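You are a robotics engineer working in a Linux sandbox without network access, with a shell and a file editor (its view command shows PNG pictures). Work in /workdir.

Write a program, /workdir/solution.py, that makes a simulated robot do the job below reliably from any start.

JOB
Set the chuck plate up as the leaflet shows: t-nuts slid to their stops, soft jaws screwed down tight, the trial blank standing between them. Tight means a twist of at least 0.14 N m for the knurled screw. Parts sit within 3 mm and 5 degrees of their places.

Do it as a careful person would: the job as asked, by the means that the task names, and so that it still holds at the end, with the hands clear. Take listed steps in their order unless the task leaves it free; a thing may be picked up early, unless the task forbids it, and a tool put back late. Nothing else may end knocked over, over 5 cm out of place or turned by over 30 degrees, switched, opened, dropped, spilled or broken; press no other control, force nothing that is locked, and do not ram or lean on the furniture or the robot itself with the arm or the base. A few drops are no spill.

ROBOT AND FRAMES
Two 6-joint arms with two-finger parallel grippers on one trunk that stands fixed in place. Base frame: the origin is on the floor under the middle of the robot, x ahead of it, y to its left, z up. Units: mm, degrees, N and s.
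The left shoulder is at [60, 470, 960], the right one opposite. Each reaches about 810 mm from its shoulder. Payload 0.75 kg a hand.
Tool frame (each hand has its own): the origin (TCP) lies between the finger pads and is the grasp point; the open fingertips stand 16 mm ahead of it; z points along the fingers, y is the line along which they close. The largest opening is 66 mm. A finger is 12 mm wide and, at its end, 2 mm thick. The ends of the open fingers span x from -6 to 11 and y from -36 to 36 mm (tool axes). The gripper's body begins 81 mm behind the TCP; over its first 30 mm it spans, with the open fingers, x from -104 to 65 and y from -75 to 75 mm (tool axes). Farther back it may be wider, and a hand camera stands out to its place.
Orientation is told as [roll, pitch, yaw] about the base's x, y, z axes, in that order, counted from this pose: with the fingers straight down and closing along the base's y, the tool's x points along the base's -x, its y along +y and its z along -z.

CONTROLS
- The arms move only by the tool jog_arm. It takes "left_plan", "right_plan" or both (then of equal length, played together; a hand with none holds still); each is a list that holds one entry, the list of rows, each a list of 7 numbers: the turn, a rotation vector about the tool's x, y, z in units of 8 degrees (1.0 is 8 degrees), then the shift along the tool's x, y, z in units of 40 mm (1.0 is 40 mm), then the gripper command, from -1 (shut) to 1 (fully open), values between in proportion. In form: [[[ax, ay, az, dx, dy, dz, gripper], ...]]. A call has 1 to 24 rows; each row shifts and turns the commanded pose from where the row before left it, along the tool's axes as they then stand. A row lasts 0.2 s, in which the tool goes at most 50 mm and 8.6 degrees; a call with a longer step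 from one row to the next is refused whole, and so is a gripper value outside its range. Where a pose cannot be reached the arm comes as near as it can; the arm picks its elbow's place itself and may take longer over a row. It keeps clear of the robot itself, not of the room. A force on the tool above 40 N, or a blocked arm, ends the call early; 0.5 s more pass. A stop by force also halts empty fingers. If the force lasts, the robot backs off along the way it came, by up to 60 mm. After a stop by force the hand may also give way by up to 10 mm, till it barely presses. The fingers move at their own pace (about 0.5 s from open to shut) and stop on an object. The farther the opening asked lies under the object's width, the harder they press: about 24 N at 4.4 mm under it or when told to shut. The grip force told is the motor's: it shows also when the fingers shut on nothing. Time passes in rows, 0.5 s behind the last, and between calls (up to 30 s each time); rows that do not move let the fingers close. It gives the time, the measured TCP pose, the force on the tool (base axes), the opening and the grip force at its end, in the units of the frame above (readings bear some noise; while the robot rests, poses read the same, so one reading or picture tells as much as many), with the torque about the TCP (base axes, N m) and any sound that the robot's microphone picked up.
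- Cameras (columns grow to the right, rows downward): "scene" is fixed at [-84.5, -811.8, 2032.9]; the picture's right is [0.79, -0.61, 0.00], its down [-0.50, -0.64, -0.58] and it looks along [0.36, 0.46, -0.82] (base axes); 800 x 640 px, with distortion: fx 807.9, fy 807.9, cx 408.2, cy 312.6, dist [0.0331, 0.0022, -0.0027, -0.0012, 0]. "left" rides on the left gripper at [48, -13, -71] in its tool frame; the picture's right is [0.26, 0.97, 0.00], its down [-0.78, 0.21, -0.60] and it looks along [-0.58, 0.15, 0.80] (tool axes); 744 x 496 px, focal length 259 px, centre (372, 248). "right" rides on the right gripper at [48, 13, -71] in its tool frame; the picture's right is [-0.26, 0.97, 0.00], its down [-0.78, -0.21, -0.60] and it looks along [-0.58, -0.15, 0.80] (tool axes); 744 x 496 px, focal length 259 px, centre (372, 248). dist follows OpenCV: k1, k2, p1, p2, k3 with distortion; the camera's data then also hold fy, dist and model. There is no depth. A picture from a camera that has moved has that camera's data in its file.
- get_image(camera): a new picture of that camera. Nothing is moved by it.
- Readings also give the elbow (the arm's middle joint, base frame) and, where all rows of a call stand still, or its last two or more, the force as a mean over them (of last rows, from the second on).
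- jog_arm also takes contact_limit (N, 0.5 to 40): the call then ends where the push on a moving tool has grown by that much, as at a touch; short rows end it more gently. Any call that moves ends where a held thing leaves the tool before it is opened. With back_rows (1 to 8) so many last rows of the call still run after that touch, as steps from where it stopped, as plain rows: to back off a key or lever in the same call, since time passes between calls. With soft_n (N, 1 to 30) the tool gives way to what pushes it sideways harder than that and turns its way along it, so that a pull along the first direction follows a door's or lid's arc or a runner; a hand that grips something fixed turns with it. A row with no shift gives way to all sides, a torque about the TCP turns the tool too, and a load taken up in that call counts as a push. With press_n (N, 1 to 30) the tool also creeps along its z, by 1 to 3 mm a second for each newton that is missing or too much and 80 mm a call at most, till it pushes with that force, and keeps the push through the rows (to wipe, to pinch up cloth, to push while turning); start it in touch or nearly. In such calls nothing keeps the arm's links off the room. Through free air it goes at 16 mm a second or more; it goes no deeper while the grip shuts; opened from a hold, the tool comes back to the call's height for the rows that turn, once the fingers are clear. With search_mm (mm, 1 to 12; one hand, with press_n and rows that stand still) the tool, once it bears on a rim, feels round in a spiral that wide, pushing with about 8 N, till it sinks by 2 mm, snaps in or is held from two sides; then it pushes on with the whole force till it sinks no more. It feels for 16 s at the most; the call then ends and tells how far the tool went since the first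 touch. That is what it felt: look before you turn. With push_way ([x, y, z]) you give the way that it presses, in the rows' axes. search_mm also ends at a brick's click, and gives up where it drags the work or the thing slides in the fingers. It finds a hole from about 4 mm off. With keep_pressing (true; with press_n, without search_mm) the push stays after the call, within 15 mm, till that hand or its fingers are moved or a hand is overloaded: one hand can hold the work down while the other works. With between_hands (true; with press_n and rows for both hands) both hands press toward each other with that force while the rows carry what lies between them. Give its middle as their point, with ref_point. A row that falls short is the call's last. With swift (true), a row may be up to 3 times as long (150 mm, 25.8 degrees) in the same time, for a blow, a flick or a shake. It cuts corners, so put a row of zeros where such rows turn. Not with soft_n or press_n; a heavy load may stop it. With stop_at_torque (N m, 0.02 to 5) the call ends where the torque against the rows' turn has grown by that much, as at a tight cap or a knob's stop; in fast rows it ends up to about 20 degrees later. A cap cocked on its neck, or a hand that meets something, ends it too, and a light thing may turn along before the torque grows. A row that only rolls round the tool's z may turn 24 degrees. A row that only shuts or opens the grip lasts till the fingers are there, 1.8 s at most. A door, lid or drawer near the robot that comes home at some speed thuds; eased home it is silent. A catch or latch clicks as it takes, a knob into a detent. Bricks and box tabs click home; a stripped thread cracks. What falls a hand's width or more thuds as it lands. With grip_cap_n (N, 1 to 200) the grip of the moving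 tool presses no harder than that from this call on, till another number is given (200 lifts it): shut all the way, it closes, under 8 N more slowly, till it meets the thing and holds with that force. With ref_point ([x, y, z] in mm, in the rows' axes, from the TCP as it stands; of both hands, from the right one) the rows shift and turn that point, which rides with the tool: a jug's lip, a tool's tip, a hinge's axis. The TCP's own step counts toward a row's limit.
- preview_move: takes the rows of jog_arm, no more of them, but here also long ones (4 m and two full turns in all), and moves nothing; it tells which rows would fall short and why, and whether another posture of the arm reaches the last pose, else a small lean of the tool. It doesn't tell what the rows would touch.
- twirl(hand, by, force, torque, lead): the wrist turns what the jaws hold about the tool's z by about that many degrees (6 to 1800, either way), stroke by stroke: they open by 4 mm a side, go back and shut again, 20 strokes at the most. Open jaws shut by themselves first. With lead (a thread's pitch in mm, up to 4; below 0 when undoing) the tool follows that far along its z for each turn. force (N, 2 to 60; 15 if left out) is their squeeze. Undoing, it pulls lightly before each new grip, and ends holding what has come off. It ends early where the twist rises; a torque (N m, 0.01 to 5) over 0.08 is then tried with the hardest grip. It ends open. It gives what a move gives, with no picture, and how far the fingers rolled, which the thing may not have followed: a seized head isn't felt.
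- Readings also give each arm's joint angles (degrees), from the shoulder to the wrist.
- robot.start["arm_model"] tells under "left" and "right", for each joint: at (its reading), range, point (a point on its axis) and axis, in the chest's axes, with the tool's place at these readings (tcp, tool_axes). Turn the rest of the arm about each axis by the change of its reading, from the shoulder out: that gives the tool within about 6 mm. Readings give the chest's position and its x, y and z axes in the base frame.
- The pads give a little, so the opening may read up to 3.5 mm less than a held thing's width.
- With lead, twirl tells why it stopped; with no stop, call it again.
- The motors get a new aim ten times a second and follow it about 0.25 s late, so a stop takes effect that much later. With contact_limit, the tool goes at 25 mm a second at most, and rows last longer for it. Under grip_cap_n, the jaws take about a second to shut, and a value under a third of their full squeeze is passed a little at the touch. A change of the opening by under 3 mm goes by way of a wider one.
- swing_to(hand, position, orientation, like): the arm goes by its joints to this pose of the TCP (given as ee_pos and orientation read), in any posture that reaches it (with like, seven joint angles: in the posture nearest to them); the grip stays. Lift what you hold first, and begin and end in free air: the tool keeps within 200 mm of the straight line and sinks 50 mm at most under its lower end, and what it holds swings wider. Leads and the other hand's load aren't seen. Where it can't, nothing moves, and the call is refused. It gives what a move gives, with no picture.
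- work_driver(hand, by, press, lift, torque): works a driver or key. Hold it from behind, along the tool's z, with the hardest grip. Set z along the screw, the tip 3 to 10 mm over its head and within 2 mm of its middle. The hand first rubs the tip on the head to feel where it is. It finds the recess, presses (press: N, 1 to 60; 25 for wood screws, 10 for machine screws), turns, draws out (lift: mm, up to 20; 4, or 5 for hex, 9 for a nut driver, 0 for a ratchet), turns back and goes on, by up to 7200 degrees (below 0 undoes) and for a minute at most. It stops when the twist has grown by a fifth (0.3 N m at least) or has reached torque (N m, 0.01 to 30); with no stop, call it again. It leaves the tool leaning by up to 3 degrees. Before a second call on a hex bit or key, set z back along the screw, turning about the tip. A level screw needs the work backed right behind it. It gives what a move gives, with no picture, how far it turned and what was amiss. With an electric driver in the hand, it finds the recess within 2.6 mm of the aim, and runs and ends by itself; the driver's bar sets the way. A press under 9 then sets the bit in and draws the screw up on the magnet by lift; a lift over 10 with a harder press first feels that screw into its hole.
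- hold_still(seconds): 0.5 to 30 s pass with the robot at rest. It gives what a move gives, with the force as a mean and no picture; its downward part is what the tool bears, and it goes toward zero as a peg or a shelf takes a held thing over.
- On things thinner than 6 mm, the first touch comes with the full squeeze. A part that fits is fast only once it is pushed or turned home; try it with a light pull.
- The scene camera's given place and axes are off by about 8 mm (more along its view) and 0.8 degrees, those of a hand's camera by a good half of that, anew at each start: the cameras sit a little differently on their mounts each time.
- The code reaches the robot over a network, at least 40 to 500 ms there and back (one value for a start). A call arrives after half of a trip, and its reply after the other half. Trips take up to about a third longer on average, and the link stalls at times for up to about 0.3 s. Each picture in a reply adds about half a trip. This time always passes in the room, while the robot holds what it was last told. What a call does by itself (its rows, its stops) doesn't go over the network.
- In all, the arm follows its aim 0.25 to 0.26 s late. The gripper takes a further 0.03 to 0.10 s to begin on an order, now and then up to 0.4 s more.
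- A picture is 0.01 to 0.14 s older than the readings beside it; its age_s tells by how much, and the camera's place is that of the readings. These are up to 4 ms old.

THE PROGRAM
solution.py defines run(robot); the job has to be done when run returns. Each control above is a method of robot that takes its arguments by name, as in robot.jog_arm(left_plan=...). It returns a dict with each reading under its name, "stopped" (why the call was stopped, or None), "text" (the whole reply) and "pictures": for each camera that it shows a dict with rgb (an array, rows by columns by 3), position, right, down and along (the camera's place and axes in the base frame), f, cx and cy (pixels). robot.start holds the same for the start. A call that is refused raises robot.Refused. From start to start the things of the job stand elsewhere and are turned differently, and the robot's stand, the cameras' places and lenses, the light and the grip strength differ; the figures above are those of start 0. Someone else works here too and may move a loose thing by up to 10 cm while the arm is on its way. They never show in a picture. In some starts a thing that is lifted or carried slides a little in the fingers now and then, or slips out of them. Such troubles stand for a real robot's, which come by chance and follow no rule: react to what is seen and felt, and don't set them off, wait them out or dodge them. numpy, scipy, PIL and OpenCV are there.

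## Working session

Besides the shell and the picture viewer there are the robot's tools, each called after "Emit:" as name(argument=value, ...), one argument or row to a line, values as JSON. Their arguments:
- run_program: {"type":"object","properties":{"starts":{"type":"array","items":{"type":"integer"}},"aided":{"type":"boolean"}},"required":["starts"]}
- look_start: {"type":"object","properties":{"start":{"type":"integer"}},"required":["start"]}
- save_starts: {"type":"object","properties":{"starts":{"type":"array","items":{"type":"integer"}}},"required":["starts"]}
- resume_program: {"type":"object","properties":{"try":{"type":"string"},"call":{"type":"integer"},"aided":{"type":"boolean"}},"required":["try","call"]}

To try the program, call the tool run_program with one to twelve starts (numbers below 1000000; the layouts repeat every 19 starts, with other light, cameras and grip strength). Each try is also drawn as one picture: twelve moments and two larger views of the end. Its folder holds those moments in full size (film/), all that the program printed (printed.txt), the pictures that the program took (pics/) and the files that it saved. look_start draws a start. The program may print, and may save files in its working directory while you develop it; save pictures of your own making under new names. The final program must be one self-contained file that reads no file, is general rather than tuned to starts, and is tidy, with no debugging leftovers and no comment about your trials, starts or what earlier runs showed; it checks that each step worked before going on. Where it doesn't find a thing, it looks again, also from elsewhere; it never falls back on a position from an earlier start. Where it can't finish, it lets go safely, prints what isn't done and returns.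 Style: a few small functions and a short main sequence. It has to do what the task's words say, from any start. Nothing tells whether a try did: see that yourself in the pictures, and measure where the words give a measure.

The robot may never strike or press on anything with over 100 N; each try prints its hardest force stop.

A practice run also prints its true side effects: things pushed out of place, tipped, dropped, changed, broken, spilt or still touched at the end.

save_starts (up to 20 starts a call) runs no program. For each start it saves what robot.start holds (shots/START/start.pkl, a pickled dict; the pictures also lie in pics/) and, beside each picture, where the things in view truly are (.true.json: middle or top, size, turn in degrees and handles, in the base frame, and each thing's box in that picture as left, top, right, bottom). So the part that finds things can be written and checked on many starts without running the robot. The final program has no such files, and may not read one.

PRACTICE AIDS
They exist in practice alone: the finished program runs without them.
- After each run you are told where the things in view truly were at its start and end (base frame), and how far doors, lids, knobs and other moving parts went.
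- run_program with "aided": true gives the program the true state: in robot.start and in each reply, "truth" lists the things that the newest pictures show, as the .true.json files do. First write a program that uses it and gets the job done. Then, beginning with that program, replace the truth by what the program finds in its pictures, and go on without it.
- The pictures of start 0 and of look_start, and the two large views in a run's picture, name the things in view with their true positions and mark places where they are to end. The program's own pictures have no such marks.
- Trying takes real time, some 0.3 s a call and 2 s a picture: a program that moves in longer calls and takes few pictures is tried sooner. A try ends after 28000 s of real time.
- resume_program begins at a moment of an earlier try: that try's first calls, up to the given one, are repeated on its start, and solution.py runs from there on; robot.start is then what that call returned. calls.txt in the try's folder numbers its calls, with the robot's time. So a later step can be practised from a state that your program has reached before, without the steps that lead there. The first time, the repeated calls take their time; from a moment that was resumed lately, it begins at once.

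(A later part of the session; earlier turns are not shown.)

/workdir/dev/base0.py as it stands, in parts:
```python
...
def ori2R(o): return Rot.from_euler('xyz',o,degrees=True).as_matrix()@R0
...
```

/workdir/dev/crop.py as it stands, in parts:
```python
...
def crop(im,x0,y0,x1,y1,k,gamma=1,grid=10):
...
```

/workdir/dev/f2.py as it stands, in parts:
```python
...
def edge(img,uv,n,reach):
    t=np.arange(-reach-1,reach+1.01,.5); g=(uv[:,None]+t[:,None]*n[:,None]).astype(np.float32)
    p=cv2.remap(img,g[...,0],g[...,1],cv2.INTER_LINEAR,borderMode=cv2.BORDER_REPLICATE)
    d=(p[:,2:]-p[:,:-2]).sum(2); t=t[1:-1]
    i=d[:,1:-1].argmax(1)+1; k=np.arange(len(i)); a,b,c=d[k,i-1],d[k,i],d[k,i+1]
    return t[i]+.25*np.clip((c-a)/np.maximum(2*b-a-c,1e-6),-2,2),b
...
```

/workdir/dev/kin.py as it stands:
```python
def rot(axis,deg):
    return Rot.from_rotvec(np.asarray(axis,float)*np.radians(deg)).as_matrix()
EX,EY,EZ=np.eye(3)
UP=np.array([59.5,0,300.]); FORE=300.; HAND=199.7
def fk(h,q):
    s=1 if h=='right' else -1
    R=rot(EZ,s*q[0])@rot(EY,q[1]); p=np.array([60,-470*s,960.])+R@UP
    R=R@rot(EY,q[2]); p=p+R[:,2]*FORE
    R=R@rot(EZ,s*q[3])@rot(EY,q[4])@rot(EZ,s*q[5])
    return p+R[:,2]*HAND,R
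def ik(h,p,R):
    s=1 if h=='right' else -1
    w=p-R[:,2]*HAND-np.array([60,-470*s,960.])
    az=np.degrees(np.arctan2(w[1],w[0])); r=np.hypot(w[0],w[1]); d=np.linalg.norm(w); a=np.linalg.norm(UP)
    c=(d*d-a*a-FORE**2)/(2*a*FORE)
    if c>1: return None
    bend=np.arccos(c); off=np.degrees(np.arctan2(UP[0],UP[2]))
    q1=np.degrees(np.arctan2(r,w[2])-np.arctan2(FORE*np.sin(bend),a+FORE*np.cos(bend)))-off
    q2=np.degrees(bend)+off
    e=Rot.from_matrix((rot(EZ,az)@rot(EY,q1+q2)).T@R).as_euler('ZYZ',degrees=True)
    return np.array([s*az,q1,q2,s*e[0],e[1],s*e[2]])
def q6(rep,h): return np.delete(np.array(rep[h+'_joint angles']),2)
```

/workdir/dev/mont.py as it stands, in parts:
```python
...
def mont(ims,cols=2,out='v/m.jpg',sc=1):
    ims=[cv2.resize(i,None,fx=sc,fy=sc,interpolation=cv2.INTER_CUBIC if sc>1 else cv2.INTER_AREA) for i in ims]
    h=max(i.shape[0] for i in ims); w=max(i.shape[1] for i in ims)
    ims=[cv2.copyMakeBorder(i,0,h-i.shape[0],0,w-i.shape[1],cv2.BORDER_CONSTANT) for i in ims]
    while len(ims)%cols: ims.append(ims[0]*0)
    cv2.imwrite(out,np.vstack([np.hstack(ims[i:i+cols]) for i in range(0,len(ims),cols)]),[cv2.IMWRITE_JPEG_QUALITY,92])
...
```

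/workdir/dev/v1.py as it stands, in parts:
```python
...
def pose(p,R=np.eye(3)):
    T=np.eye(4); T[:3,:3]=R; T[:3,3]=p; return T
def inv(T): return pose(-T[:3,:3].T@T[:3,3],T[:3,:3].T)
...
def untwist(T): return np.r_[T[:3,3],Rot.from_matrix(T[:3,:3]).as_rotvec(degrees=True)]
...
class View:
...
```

View /workdir/v/m.jpg

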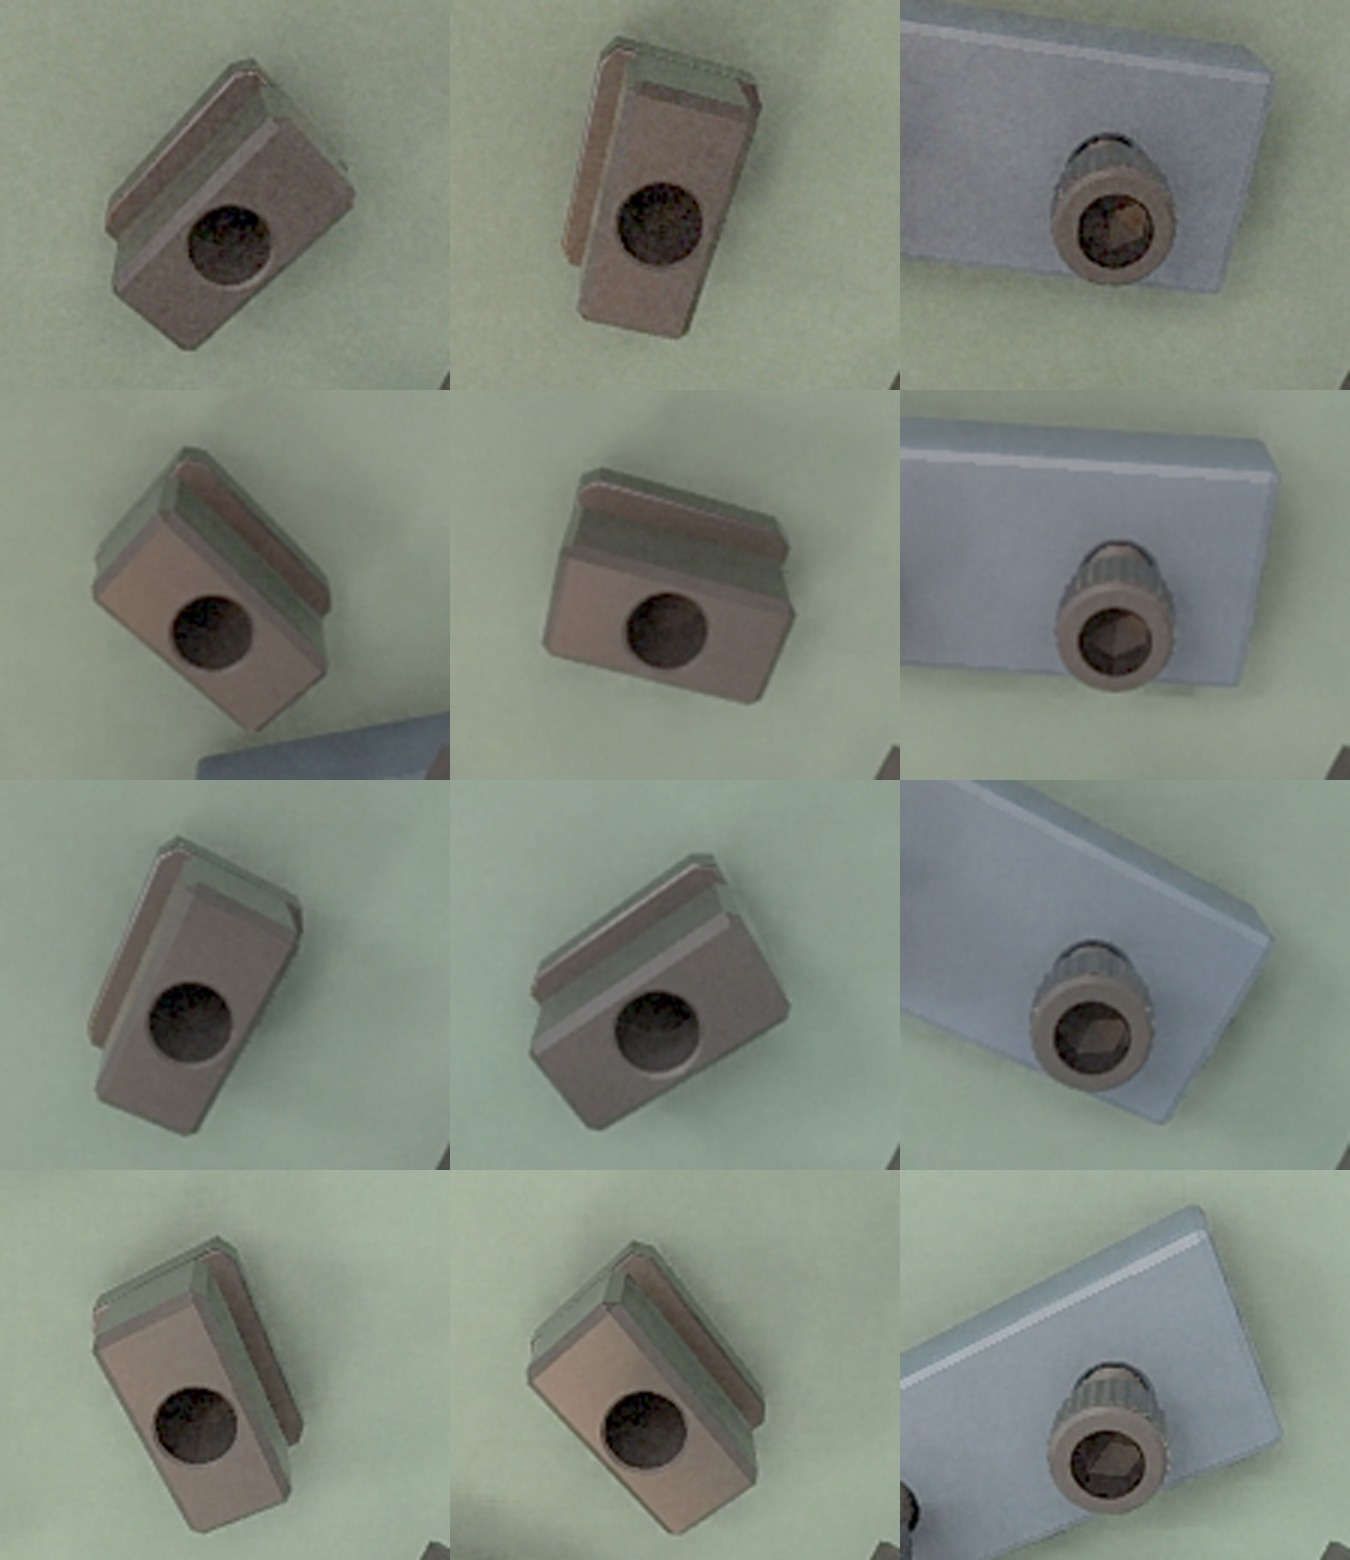

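```bash
cd /workdir; cat > dev/t.py <<'E'
exec(open('dev/v1.py').read())
np.set_printoptions(precision=3)
for s in (2,5):
  L=pickle.load(open(f'runs/007_start{s}/log.pkl','rb'))
  for h in('left','right'):
    O=[]
    for l in L[1:]:
        if l[0].endswith(h):
            p=l[1]['pictures'][h]; T=pose(l[2][h+'_ee_pos'],ori2R(l[2][h+'_orientation']))
            O.append(untwist(inv(T)@View(p).read))
    O=np.array(O); print(s,h,np.median(O,0),O.std(0))
print({k:v for k,v in p.items() if k!='rgb'}); print({k:v for k,v in l[2].items() if k!='pictures' and k!='truth'})
E
python3 dev/t.py
```

```text
2 left [ 48.379 -12.403 -70.712 -31.194 -24.004  72.493] [0.807 0.731 0.452 0.102 0.139 0.1  ]
2 right [ 48.059  12.73  -71.19  -25.755 -33.394 100.817] [0.556 0.741 0.405 0.11  0.159 0.116]
5 left [ 47.316 -12.337 -70.734 -31.211 -23.913  72.392] [0.814 0.509 0.406 0.108 0.099 0.078]
5 right [ 47.77   12.906 -71.246 -25.766 -33.353 100.761] [0.386 0.304 0.234 0.077 0.11  0.069]
{'position': array([386.3,   8.3, 903. ]), 'right': array([-0.912,  0.397,  0.101]), 'down': array([0.277, 0.415, 0.867]), 'along': array([ 0.302,  0.819, -0.488]), 'f': 259.3, 'cx': 372.0, 'cy': 248.0, 'age_s': 0.082}
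{'stopped': None, 'text': "time: 105.6\nleft_ee_pos: [330.0, 398.9, 999.0]\nleft_orientation: [-0.3, 0.2, -0.1]\nleft_wrist_force: [0.2, -1.1, -0.2]\nleft_torque: [0.01, 0.0, 0.0]\nleft_finger_gap: 66.0\nleft_grasp_force: 0.1\nleft_joint angles: [14.5, -13.7, 0.0, 116.5, 0.4, 77.3, 14.3]\nleft_elbow: [46.8, 473.1, 1266.1]\nright_ee_pos: [412.0, 77.1, 857.6]\nright_orientation: [-0.4, -24.4, 80.1]\nright_wrist_force: [-2.0, -3.8, -0.7]\nright_torque: [0.0, -0.07, 0.0]\nright_finger_gap: 65.6\nright_grasp_force: 0.1\nright_joint angles: [54.2, 54.3, 0.0, 44.7, 11.7, 59.1, -30.0]\nright_elbow: [222.9, -243.9, 1087.0]\nright joints allow a turn about the tool's z of: [200.0, -140.0]\nchest position: [-0.2, -0.1, 960.2]\nchest axes: [[1.0, 0.0, 0.0], [0.0, 1.0, 0.0], [0.0, 0.0, 1.0]]", 'time': 105.6, 'left_ee_pos': [330.0, 398.9, 999.0], 'left_orientation': [-0.3, 0.2, -0.1], 'left_wrist_force': [0.2, -1.1, -0.2], 'left_torque': [0.01, 0.0, 0.0], 'left_finger_gap': 66.0, 'left_grasp_force': 0.1, 'left_joint angles': [14.5, -13.7, 0.0, 116.5, 0.4, 77.3, 14.3], 'left_elbow': [46.8, 473.1, 1266.1], 'right_ee_pos': [412.0, 77.1, 857.6], 'right_orientation': [-0.4, -24.4, 80.1], 'right_wrist_force': [-2.0, -3.8, -0.7], 'right_torque': [0.0, -0.07, 0.0], 'right_finger_gap': 65.6, 'right_grasp_force': 0.1, 'right_joint angles': [54.2, 54.3, 0.0, 44.7, 11.7, 59.1, -30.0], 'right_elbow': [222.9, -243.9, 1087.0], "right joints allow a turn about the tool's z of": [200.0, -140.0], 'chest position': [-0.2, -0.1, 960.2], 'chest axes': [[1.0, 0.0, 0.0], [0.0, 1.0, 0.0], [0.0, 0.0, 1.0]]}
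```

```bash
mkdir -p /workdir/src; cd /workdir; cat > src/a_geometry.py <<'E'
"""Set up the chuck plate: t-nuts, soft jaws, knurled screws and the trial blank.

The left hand does the fitting, the right hand passes it what lies out of its reach. Each arm
calibrates itself from what its camera sees. Poses are 4 x 4 matrices; units are mm and degrees.
"""
import itertools

import cv2
import numpy as np
from scipy.spatial import ConvexHull
from scipy.spatial.transform import Rotation

TABLE = 740.0       # heights of the mat, the plate's face and its rails
FACE = 766.0
RAIL = 782.0
PLATE_RADIUS = 106.0
SEAT = 66.0         # distance of a nut at its stop from the plate's middle
MOUTH = 118.0       # the same for a nut just in front of its slot
REACH = 594.0       # comfortable distance from shoulder to wrist


class Trouble(Exception):
    """A step did not work."""


# ---------------------------------------------------------------- geometry

def shift(x=0.0, y=0.0, z=0.0):
    pose = np.eye(4)
    pose[:3, 3] = x, y, z
    return pose


def turn(x=0.0, y=0.0, z=0.0):
    pose = np.eye(4)
    pose[:3, :3] = cv2.Rodrigues(np.radians([x, y, z], dtype=float))[0]
    return pose


def twist(six):
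    return shift(*six[:3]) @ turn(*six[3:])


def untwist(pose):
    return np.r_[pose[:3, 3], Rotation.from_matrix(pose[:3, :3]).as_rotvec(degrees=True)]


def flat(x, y, z, yaw):
    return shift(x, y, z) @ turn(z=yaw)


def inverse(pose):
    return np.linalg.inv(pose)


def apply(pose, points):
    return np.asarray(points, float) @ pose[:3, :3].T + pose[:3, 3]


def bearing(vector):
    return np.degrees(np.arctan2(vector[1], vector[0]))


def yaw_of(pose):
    return bearing(pose[:2, 0])


def wrap(angle, period=360):
    return (angle + period / 2) % period - period / 2


def apart(a, b):
    """Horizontal distance between two poses."""
    return np.linalg.norm(a[:2, 3] - b[:2, 3])


def unit(vectors):
    return vectors / np.maximum(np.linalg.norm(vectors, axis=-1, keepdims=True), 1e-9)


DOWN = turn(y=180)              # fingers straight down, the camera looking along +x
TIPS = shift(3.2, 0, 15.5)      # the middle between the fingertips in the tool frame
UPPER_ARM, ELBOW_OFFSET, FOREARM, HAND = 300.0, 59.5, 300.0, 199.7


def forward(q):
    """Tool pose relative to the shoulder at the joint angles q."""
    return (turn(z=q[0]) @ turn(y=q[1]) @ shift(ELBOW_OFFSET, 0, UPPER_ARM) @ turn(y=q[2])
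            @ shift(z=FOREARM) @ turn(z=q[3]) @ turn(y=q[4]) @ turn(z=q[5]) @ shift(z=HAND))


def wrist_of(tool):
    return tool[:3, 3] - HAND * tool[:3, 2]


def joints(tool):
    """Joint angles for a tool pose relative to the shoulder; stretched where it is too far."""
    wrist, upper = wrist_of(tool), np.hypot(UPPER_ARM, ELBOW_OFFSET)
    bend = np.arccos(np.clip((wrist @ wrist - upper ** 2 - FOREARM ** 2) / (2 * upper * FOREARM), -1, 1))
    offset = np.arctan2(ELBOW_OFFSET, UPPER_ARM)
    lift = (np.arctan2(np.hypot(*wrist[:2]), wrist[2]) - offset
            - np.arctan2(FOREARM * np.sin(bend), upper + FOREARM * np.cos(bend)))
    q = [bearing(wrist), np.degrees(lift), np.degrees(bend + offset)]
    rest = (inverse(turn(z=q[0]) @ turn(y=q[1] + q[2])) @ tool)[:3, :3]
    return np.r_[q, Rotation.from_matrix(rest).as_euler("ZYZ", degrees=True)]


E
cat > src/b_shapes.py <<'E'
# ---------------------------------------------------------------- shapes of the parts

def circle(radius, count=36):
    angles = np.linspace(0, 2 * np.pi, count, endpoint=False)
    return radius * np.c_[np.cos(angles), np.sin(angles)]


def oblong(length, width, corner):
    x, y = length / 2, width / 2
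    return np.array([(a * u, b * v) for a in (-1, 1) for b in (-1, 1)
                     for u, v in ((x - corner, y), (x, y - corner))])


def layer(outline, z):
    return np.c_[outline, np.full(len(outline), float(z))]


def solid(*layers):
    """A convex body through the given (outline, height) layers."""
    return ConvexHull(np.vstack([layer(*each) for each in layers]))


def along_edge(a, b, first, second):
    """Rows of point, direction and the normals of the two faces that meet at an edge."""
    count = max(1, round(np.linalg.norm(b - a) / 1.5))
    return [np.r_[a + (b - a) * (i + 0.5) / count, unit(b - a), first, second] for i in range(count)]


class Shape:
    """Convex bodies, seen by their outline, and closed lines drawn on their top."""

    def __init__(self, solids, lines=()):
        self.solids = solids
        self.corners = np.vstack([body.points for body in solids])
        rows = []
        for body in solids:
            normals = body.equations[:, :3]
            for i, others in enumerate(body.neighbors):
                for k, j in enumerate(others):
                    if i < j and normals[i] @ normals[j] < 0.9999:
                        rows += along_edge(*body.points[np.delete(body.simplices[i], k)], normals[i], normals[j])
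        for line in lines:
            for a, b in zip(line, np.roll(line, 1, axis=0)):
                rows += along_edge(a, b, (0, 0, 1), (0, 0, -1))
        self.edges = np.array(rows).reshape(-1, 4, 3)

    def hides(self, points, eye):
        """Which points lie behind or inside the bodies as seen from the eye."""
        hidden = np.zeros(len(points), bool)
        for body in self.solids:
            normals = body.equations[:, :3]
            height = points @ normals.T + body.equations[:, 3] + 0.3
            rate = (eye - points) @ normals.T
            meet = -height / np.where(rate == 0, 1e-9, rate)
            hidden |= np.where(rate < 0, meet, 0).max(1).clip(0) < np.where(rate >= 0, meet, 1).min(1)
        return hidden

    def outline(self, eye, above=-np.inf):
        """Points and directions of the edges that show from the eye."""
        points, directions, first, second = self.edges.transpose(1, 0, 2)
        shows = ((eye - points) * first).sum(1) * ((eye - points) * second).sum(1) < 0
        shows &= points[:, 2] > above
        shows[shows] = ~self.hides(points[shows], eye)
        return points[shows], directions[shows]


def finger_shape(gap):
    """Both fingers in the tool frame: a wedge and a round root each."""
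    bodies = []
    for side in (-1, 1):
        wedge = [(-1.7, 0, 15.5), (8.1, 0, 15.5), (8.1, 2.4, 15.5), (-1.7, 2.4, 15.5),
                 (-22.9, 5.9, -44.5), (20.6, 5.9, -44.5), (20.6, 27.7, -44.5), (-22.9, 27.7, -44.5)]
        root = [(x, y, z) for y in (6, 40) for x, z in ((-28, -48), (20, -34), (32, -42), (36, -56), (-28, -75))]
        bodies += [ConvexHull((np.array(part) + (0, gap / 2, 0)) * (1, side, 1)) for part in (wedge, root)]
    return Shape(bodies)


def nut_shape(a=36,b=26,c=2,d=8,e=18,f=1,g=1.5,r=6,h=28):
    return Shape([solid((oblong(a, b, c), 0), (oblong(a, b, c), d)),
                  solid((oblong(a, e, f), d), (oblong(a, e, f), h-g), (oblong(a-2*g, e-2*g, 0), h))], [layer(circle(r), h)])
def jaw_shape(rear=30,nose=40,w=17.5,cx=31,cy=9,dip=38.3,r=6.5,h=34):
    o=np.array([(rear,w),(-cx,w),(-nose,cy),(-(dip*3+nose)/4,cy/2),(-dip,0),(-(dip*3+nose)/4,-cy/2),(-nose,-cy),(-cx,-w),(rear,-w)])
    return Shape([solid((o,0),(o,h-1))],[layer(o,h),layer(circle(r),h)])
def screw_shape(rs=6,rh=9.5,hz=29,g=1,r=5.8,h=41):
    return Shape([solid((circle(rs-1),0),(circle(rs),1),(circle(rs),hz)),solid((circle(rh),hz),(circle(rh),h-g),(circle(rh-g),h))],[layer(circle(r),h)])
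def blank_shape(R=25,r=24.5,h=75):
    return Shape([solid((circle(R,48),0),(circle(R,48),h-1))],[layer(circle(r,48),h)])
RINGS = np.array([apply(turn(z=cover) @ shift(72) @ turn(z=ring), (17, 0, 0.4))
                  for cover in (60, 180, 300) for ring in (45, 135, 225, 315)])


E
cat > src/c_vision.py <<'E'
# ---------------------------------------------------------------- pictures

def camera_pose(picture):
    pose = shift(*picture["position"])
    pose[:3, :3] = Rotation.from_matrix(np.c_[picture["right"], picture["down"], picture["along"]]).as_matrix()
    return pose


class View:
    """A hand camera's picture. Poses given to it are in the camera's frame."""

    def __init__(self, picture):
        self.colour = cv2.GaussianBlur(picture["rgb"].astype(np.float32), (0, 0), 0.7)
        self.grey = np.log(picture["rgb"].astype(np.float32).mean(2) + 8)
        self.focal, self.centre = picture["f"], np.array([picture["cx"], picture["cy"]])
        self.clear = np.zeros(self.grey.shape, np.uint8)
        self.clear[3:-3, 3:-3] = 1

    def pixels(self, points):
        return points[..., :2] / np.maximum(points[..., 2:], 1) * self.focal + self.centre

    def sample(self, image, pixels):
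        return cv2.remap(image, pixels.astype(np.float32), None, cv2.INTER_LINEAR)

    def shows(self, points):
        """Which points are in the picture and not covered."""
        if not len(points):
            return np.zeros(0, bool)
        return (self.sample(self.clear, self.pixels(points)[None])[0] > 0) & (points[:, 2] > 1)

    def cover(self, shape, pose):
        """Rule out the part of the picture that the shape takes up."""
        for body in shape.solids:
            hull = cv2.convexHull(self.pixels(apply(pose, body.points)).round().astype(np.int32))
            cv2.fillConvexPoly(self.clear, hull, 0)
            cv2.polylines(self.clear, [hull], True, 0, 5)

    def plane(self, pose, half, step):
        """A square grid in the pose's x-y plane and its pixels."""
        ticks = np.arange(-half, half + step / 2, step)
        grid = np.dstack([*np.meshgrid(ticks, ticks), np.zeros((len(ticks),) * 2)])
        return grid, self.pixels(apply(pose, grid))

    def spots(self, pose, half, step, profile, radius, least):
        """Points of the pose's x-y plane round which the brightness follows profile(distance)."""
        grid, pixels = self.plane(pose, half, step)
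        top = self.sample(self.grey, pixels)
        top -= top.mean()
        ticks = np.arange(-int(radius / step), int(radius / step) + 1) * step
        distance = np.hypot(*np.meshgrid(ticks, ticks))
        disc = (distance <= radius).astype(np.float32)
        pattern = (profile(distance) - profile(distance)[disc > 0].mean()) * disc
        spread = cv2.filter2D(top * top, -1, disc) - cv2.filter2D(top, -1, disc) ** 2 / disc.sum()
        score = cv2.filter2D(top, -1, pattern / np.linalg.norm(pattern))
        score /= np.sqrt(spread.clip(0) + disc.sum() * 0.015 ** 2)
        peak = (score == cv2.dilate(score, disc.astype(np.uint8))) & (score > least)
        peak &= cv2.erode(self.sample(self.clear, pixels), np.ones((5, 5)), borderValue=0) > 0
        rows, cols = np.nonzero(peak)
        points = grid[rows, cols]
        for axis, (dr, dc) in enumerate(((0, 1), (1, 0))):
            before, after = score[rows - dr, cols - dc], score[rows + dr, cols + dc]
            points[:, axis] += step * (after - before) / (4 * score[rows, cols] - 2 * (before + after) + 1e-9)
        return points

    def edges(self, shape, pose, reach, above=-np.inf):
        """Match the shape's outline to the nearest edges in the picture."""
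        points, directions = shape.outline(inverse(pose)[:3, 3], above)
        keep = self.shows(apply(pose, points))
        points, directions = points[keep], directions[keep]
        if len(points) < 12:
            return None
        at = self.pixels(apply(pose, points))
        along = self.pixels(apply(pose, points + directions)) - at
        weight = np.linalg.norm(along, axis=1).clip(0, 3) / 3
        along = unit(along)
        across = along[:, ::-1] * (1, -1)
        steps = np.arange(-reach - 1.5, reach + 1.6, 0.5)
        line = at[:, None] + steps[:, None] * across[:, None]
        values = sum(self.sample(self.colour, line + side * along[:, None]) for side in (-1, 0, 1)) / 3
        change, steps = np.linalg.norm(values[:, 4:] - values[:, :-4], axis=2), steps[2:-2]
        contrast = change / (np.linalg.norm(values[:, 2:-2], axis=2) + 30)
        peak = (change[:, 1:-1] >= change[:, :-2]) & (change[:, 1:-1] > change[:, 2:])
        merit = peak * np.sqrt((contrast[:, 1:-1] - 0.03).clip(0)) * np.exp(-0.5 * (steps[1:-1] / reach) ** 2)
        row, best = np.arange(len(at)), merit.argmax(1) + 1
        before, here, after = (change[row, best + k] for k in (-1, 0, 1))
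        offset = steps[best] + (0.25 * (after - before) / (2 * here - before - after + 1e-6)).clip(-0.5, 0.5)
        strength = (merit.max(1) > 0) * ((contrast[row, best] - 0.03) / 0.07).clip(0, 1)
        score = np.average(strength * np.exp(-0.5 * offset ** 2), weights=weight)
        weight *= strength / max(1, weight.sum() / 40)
        return Matches(points, at + offset[:, None] * across, across, weight, score)

    def rings(self, plate, half=100, least=0.72):
        """The dark rings of the cover screws, as points on the plate's face."""
        return self.spots(plate, half, 1 / 3, lambda r: -np.exp(-((r - 2.3) / 0.75) ** 2), 4.2, least)

    def ring_matches(self, plate, found, tolerance):
        """Match found rings to those that the plate has."""
        if not len(found):
            return None
        distance = np.linalg.norm(found[:, None] - RINGS, axis=2)
        known = np.nonzero(distance.min(0) < tolerance)[0]
        if len(known) < 4:
            return None
        at = self.pixels(apply(plate, found[distance.argmin(0)[known]]))
        return Matches(RINGS[known].repeat(2, 0), at.repeat(2, 0), np.tile(np.eye(2), (len(known), 1)),
                       np.full(2 * len(known), 12.0), np.sum(distance.min(0) < 0.6))


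class Matches:
    """Points of a thing and the pixels where they were seen, measured along given directions."""

    def __init__(self, points, pixels, across, weight, score):
        self.points, self.pixels, self.across, self.weight, self.score = points, pixels, across, weight, score

    def misfit(self, view, pose):
        return ((view.pixels(apply(pose, self.points)) - self.pixels) * self.across).sum(1)


def adjust(view, matches, place, prior, spread, state, tolerance):
    """Robust Kalman update of a state from which place(state) gives a thing's pose in the view."""
    for _ in range(2):
        misfit = matches.misfit(view, place(state))
        slopes = np.array([matches.misfit(view, place(state + step)) - misfit
                           for step in np.eye(len(state)) * 1e-3]).T * 1e3
        weighted = slopes.T * matches.weight / (1 + (misfit / tolerance) ** 2) ** 2
        known = inverse(spread)
        after = inverse(known + weighted @ slopes)
        state = state - after @ (weighted @ misfit + known @ (state - prior))
    return state, after


def fit_shape(view, shape, place, prior, spread, state=None, reaches=(4, 3, 2, 2), above=-np.inf):
    """Draw the shape's outline onto the picture's edges; gives state, spread and the share that fits."""
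    state = prior if state is None else state
    for reach in reaches:
        matches = view.edges(shape, place(state), reach, above)
        if matches is None:
            return prior, spread, 0.0
        state, after = adjust(view, matches, place, prior, spread, state, reach * 0.6)
    matches = view.edges(shape, place(state), 2, above)
    return state, after, matches.score if matches else 0.0


def fit_pose(view, shape, pose, sigmas, **options):
    """The best pose near the given one, and its score."""
    state, _, score = fit_shape(view, shape, lambda x: pose @ twist(x), np.zeros(6),
                                np.diag(np.square(sigmas, dtype=float)), **options)
    return pose @ twist(state), score


E
cat > dev/lib.py <<'E'
import pickle,sys,glob,time,json
sys.path.insert(0,'/workdir/dev'); from mont import mont; from crop import crop
for f in sorted(glob.glob('/workdir/src/*.py')): exec(compile(open(f).read(),f,'exec'))
np.set_printoptions(suppress=True,linewidth=200,precision=2)
def draw(rgb,view,items,box=None,k=3,gamma=.6):
    if box is None:
        uv=np.vstack([view.pixels(apply(T,s.corners)) for s,T in items]); c=(uv.min(0)+uv.max(0))/2; r=max(45,(uv.max(0)-uv.min(0)).max()/2+8)
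        box=[int(max(0,c[0]-r)),int(max(0,c[1]-r)),int(min(744,c[0]+r)),int(min(496,c[1]+r))]; k=400/(2*r)
    im=np.ascontiguousarray(crop(rgb[...,::-1],*box,k,gamma,0))
    for s,T in items:
        P=s.outline(inverse(T)[:3,3])[0]; X=apply(T,P); ok=view.shows(X)
        for p,o in zip(view.pixels(X),ok): cv2.circle(im,tuple(((p-box[:2]+.5)*k).astype(int).tolist()),1,(0,0,255) if o else (255,128,0),-1)
    return im
E
cat > dev/t.py <<'E'
exec(open('dev/lib.py').read())
L=pickle.load(open('runs/007_start5/log.pkl','rb'))
M={'left':[2.3,-.62,-1.75,-.54,.36,.78],'right':[-3.3,-.69,1.15,.44,.24,.18]}
st=pickle.load(open('shots/5/start.pkl','rb')); ims=[]
for h in M:
    tool=shift(*st[h+'_ee_pos']); tool[:3,:3]=Rotation.from_euler('xyz',st[h+'_orientation'],degrees=True).as_matrix(); m0=inverse(tool@DOWN)@camera_pose(st['pictures'][h]); print(m0)
    cam=shift(*M[h][:3])@m0@turn(*M[h][3:])
    for l in L[1:]:
        if l[0] in('open_'+h,'g0_'+h,'g-1_'+h):
            p=l[1]['pictures'][h]; v=View(p); v.cover(finger_shape(l[2][h+'_finger_gap']),inverse(cam))
            im=crop(p['rgb'][...,::-1],0,0,744,496,1,.5,0).copy(); im[cv2.morphologyEx(v.clear,cv2.MORPH_GRADIENT,np.ones((2,2)))>0]=(0,0,255); ims.append(im[100:])
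mont([ims[i] for i in (0,3,1,4,2,5)],2)
E
python3 dev/t.py
```

```text
[[  0.26  -0.78  -0.58  47.39]
 [  0.97   0.21   0.15 -12.41]
 [ -0.    -0.6    0.8  -70.93]
 [  0.     0.     0.     1.  ]]
[[ -0.26  -0.78  -0.58  48.3 ]
 [  0.97  -0.2   -0.15  12.98]
 [  0.    -0.6    0.8  -71.18]
 [  0.     0.     0.     1.  ]]
```

View /workdir/v/m.jpg

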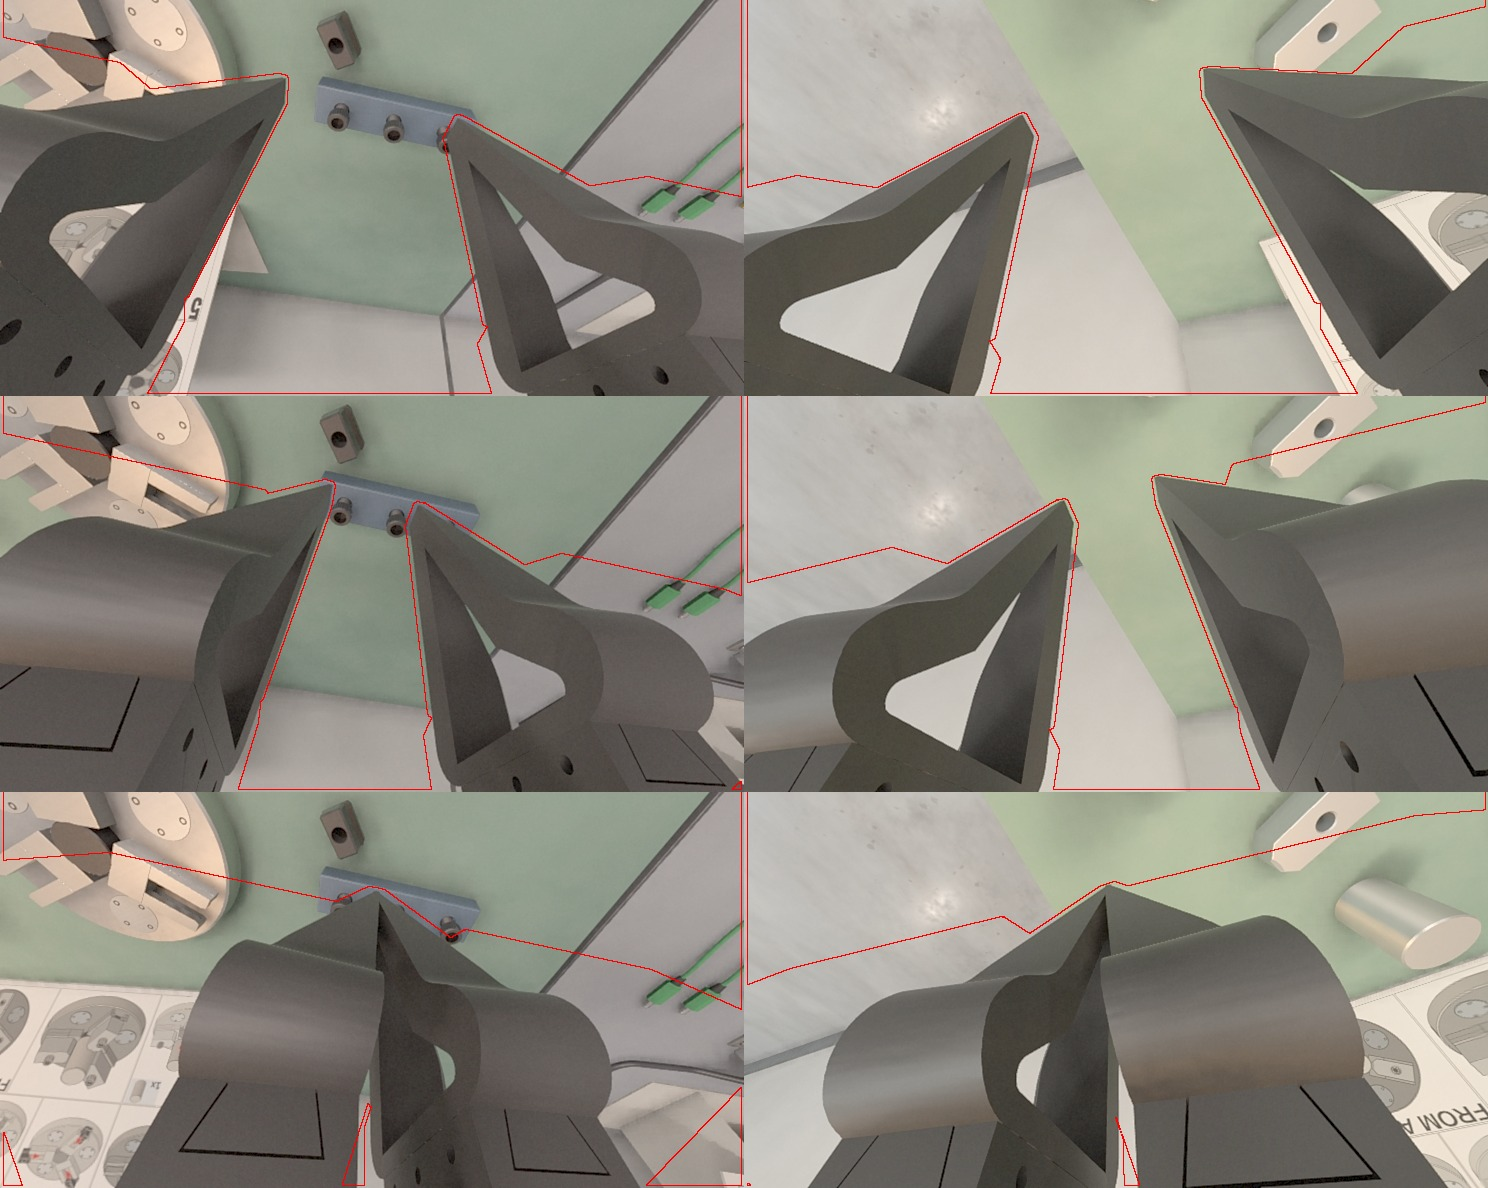

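```bash
cd /workdir; cat > dev/t2.py <<'E'
exec(open('dev/lib.py').read())
st=pickle.load(open('shots/5/start.pkl','rb'))
M={'left':[2.3,-.62,-1.75,-.54,.36,.78],'right':[-3.3,-.69,1.15,.44,.24,.18]}
R=np.array([[0.257,0.966,0],[-0.775,0.206,-0.597],[-0.577,0.153,0.802]]).T
cam=shift(48,-13,-71); cam[:3,:3]=R; cam=shift(*M['left'][:3])@cam@turn(*M['left'][3:])
def tri(s,obs):
    A=[];b=[]
    for g,uv in obs:
        d=unit(cam[:3,:3]@np.r_[(np.array(uv)-[372,248])/259.3,1]); o=cam[:3,3]-[0,s*g/2,0]; P=np.eye(3)-np.outer(d,d); A.append(P); b.append(P@o)
    return np.linalg.lstsq(np.vstack(A),np.concatenate(b),rcond=None)[0]
print(tri(-1,[(0,(245,248)),(33,(85,222))]))
print(tri(-1,[(0,(383,278)),(33,(262,258))]))
print(tri(-1,[(0,(368,398)),(33,(194,388))]))
print(tri(1,[(0,(610,388)),(33,(713,402))]))
print(tri(1,[(0,(480,365)),(33,(603,382)),(66,(701,395))]))
print(tri(1,[(0,(548,304)),(33,(640,318))]))
print(tri(1,[(0,(440,291)),(33,(545,310)),(66,(640,330))]))
print(tri(1,[(0,(384,483)),(33,(455,487)),(66,(522,492))]))
E
python3 dev/t2.py
```

```text
[ 28.43 -23.26 -48.12]
[ 25.89  -5.38 -46.14]
[ 22.38  -6.7  -61.01]
[ 25.99  22.7  -58.37]
[ 25.91   5.62 -57.55]
[ 28.81  18.44 -48.09]
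[ 27.99   1.64 -49.07]
[-19.14   7.01 -59.39]
```

```bash
cd /workdir; python3 - <<'E'
s=open('src/b_shapes.py').read()
s=s.replace("root = [(x, y, z) for y in (6, 40) for x, z in ((-28, -48), (20, -34), (32, -42), (36, -56), (-28, -75))]",
"root = [(x, y, z) for y in (5, 25)\n                for x, z in ((-23, -44), (20, -38), (26.5, -43), (29.5, -50), (27, -62), (-21, -62))]")
open('src/b_shapes.py','w').write(s)
E
python3 dev/t.py >/dev/null; python3 -c "
import cv2; im=cv2.imread('v/m.jpg'); cv2.imwrite('v/m.jpg',cv2.resize(im,None,fx=.7,fy=.7,interpolation=cv2.INTER_AREA))"
python3 - <<'E'
import pickle
for s in range(19):
    st=pickle.load(open(f'/workdir/shots/{s}/start.pkl','rb'))
    print(s,st['left_ee_pos'],st['left_orientation'],st['right_ee_pos'],st['right_orientation'])
E
```

```text
0 [377.1, 179.3, 993.9] [0.5, 0.5, -0.2] [319.7, -723.3, 1060.6] [1.2, 1.1, -0.1]
1 [413.7, 300.4, 1039.0] [0.4, 0.8, -0.2] [347.6, -56.5, 1024.0] [-0.8, 0.6, 0.2]
2 [380.3, 170.0, 993.6] [0.7, 0.7, -0.2] [280.2, -69.1, 1046.4] [-0.7, 0.3, 0.1]
3 [388.6, 324.5, 1009.6] [0.3, 0.8, 0.0] [280.3, -66.3, 1066.9] [-0.7, 0.4, 0.3]
4 [344.9, 70.1, 1004.0] [0.8, 0.5, -0.2] [348.4, -231.0, 1083.9] [-0.6, 0.6, 0.2]
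5 [409.2, 267.1, 985.1] [0.4, 0.8, 0.0] [399.1, -116.9, 959.0] [-0.7, 0.7, 0.3]
6 [359.6, 211.1, 1014.0] [0.5, 0.7, -0.1] [340.9, -89.3, 1032.7] [-0.6, 0.7, 0.3]
7 [371.2, 190.8, 1015.9] [0.7, 0.6, -0.1] [278.3, -74.4, 1039.3] [-0.7, 0.5, 0.3]
8 [357.6, 216.0, 1017.0] [0.5, 0.5, -0.2] [338.7, -96.1, 1002.8] [-0.8, 0.6, 0.2]
9 [258.6, 772.4, 995.7] [-1.3, 0.9, 0.2] [283.8, -51.2, 1049.0] [-0.9, 0.4, 0.2]
10 [331.4, 711.5, 1069.5] [-1.0, 1.4, 0.1] [379.3, -172.9, 984.0] [-0.6, 0.6, 0.3]
11 [262.9, 120.3, 1071.8] [0.7, 0.5, -0.1] [316.1, -155.9, 1054.5] [-0.6, 0.6, 0.3]
12 [318.0, 154.2, 1064.7] [0.7, 0.5, -0.2] [278.6, -71.5, 1074.2] [-0.6, 0.5, 0.2]
13 [315.4, 160.4, 1042.4] [0.7, 0.5, -0.2] [392.6, -137.7, 959.7] [-0.7, 0.7, 0.2]
14 [366.4, 277.2, 1019.7] [0.5, 0.7, -0.1] [334.5, -110.1, 998.1] [-0.7, 0.6, 0.2]
15 [362.4, 208.5, 1043.7] [0.7, 0.6, -0.1] [268.6, -105.7, 1064.4] [-0.8, 0.4, 0.3]
16 [318.0, 153.1, 1021.9] [0.6, 0.6, -0.2] [330.5, -122.7, 993.8] [-0.7, 0.5, 0.3]
17 [334.7, 111.3, 1019.3] [0.7, 0.6, -0.2] [324.0, -139.2, 1011.3] [-0.6, 0.5, 0.4]
18 [344.8, 236.3, 1061.4] [0.6, 0.6, -0.2] [342.8, -81.6, 1014.7] [-0.9, 0.5, 0.2]
```

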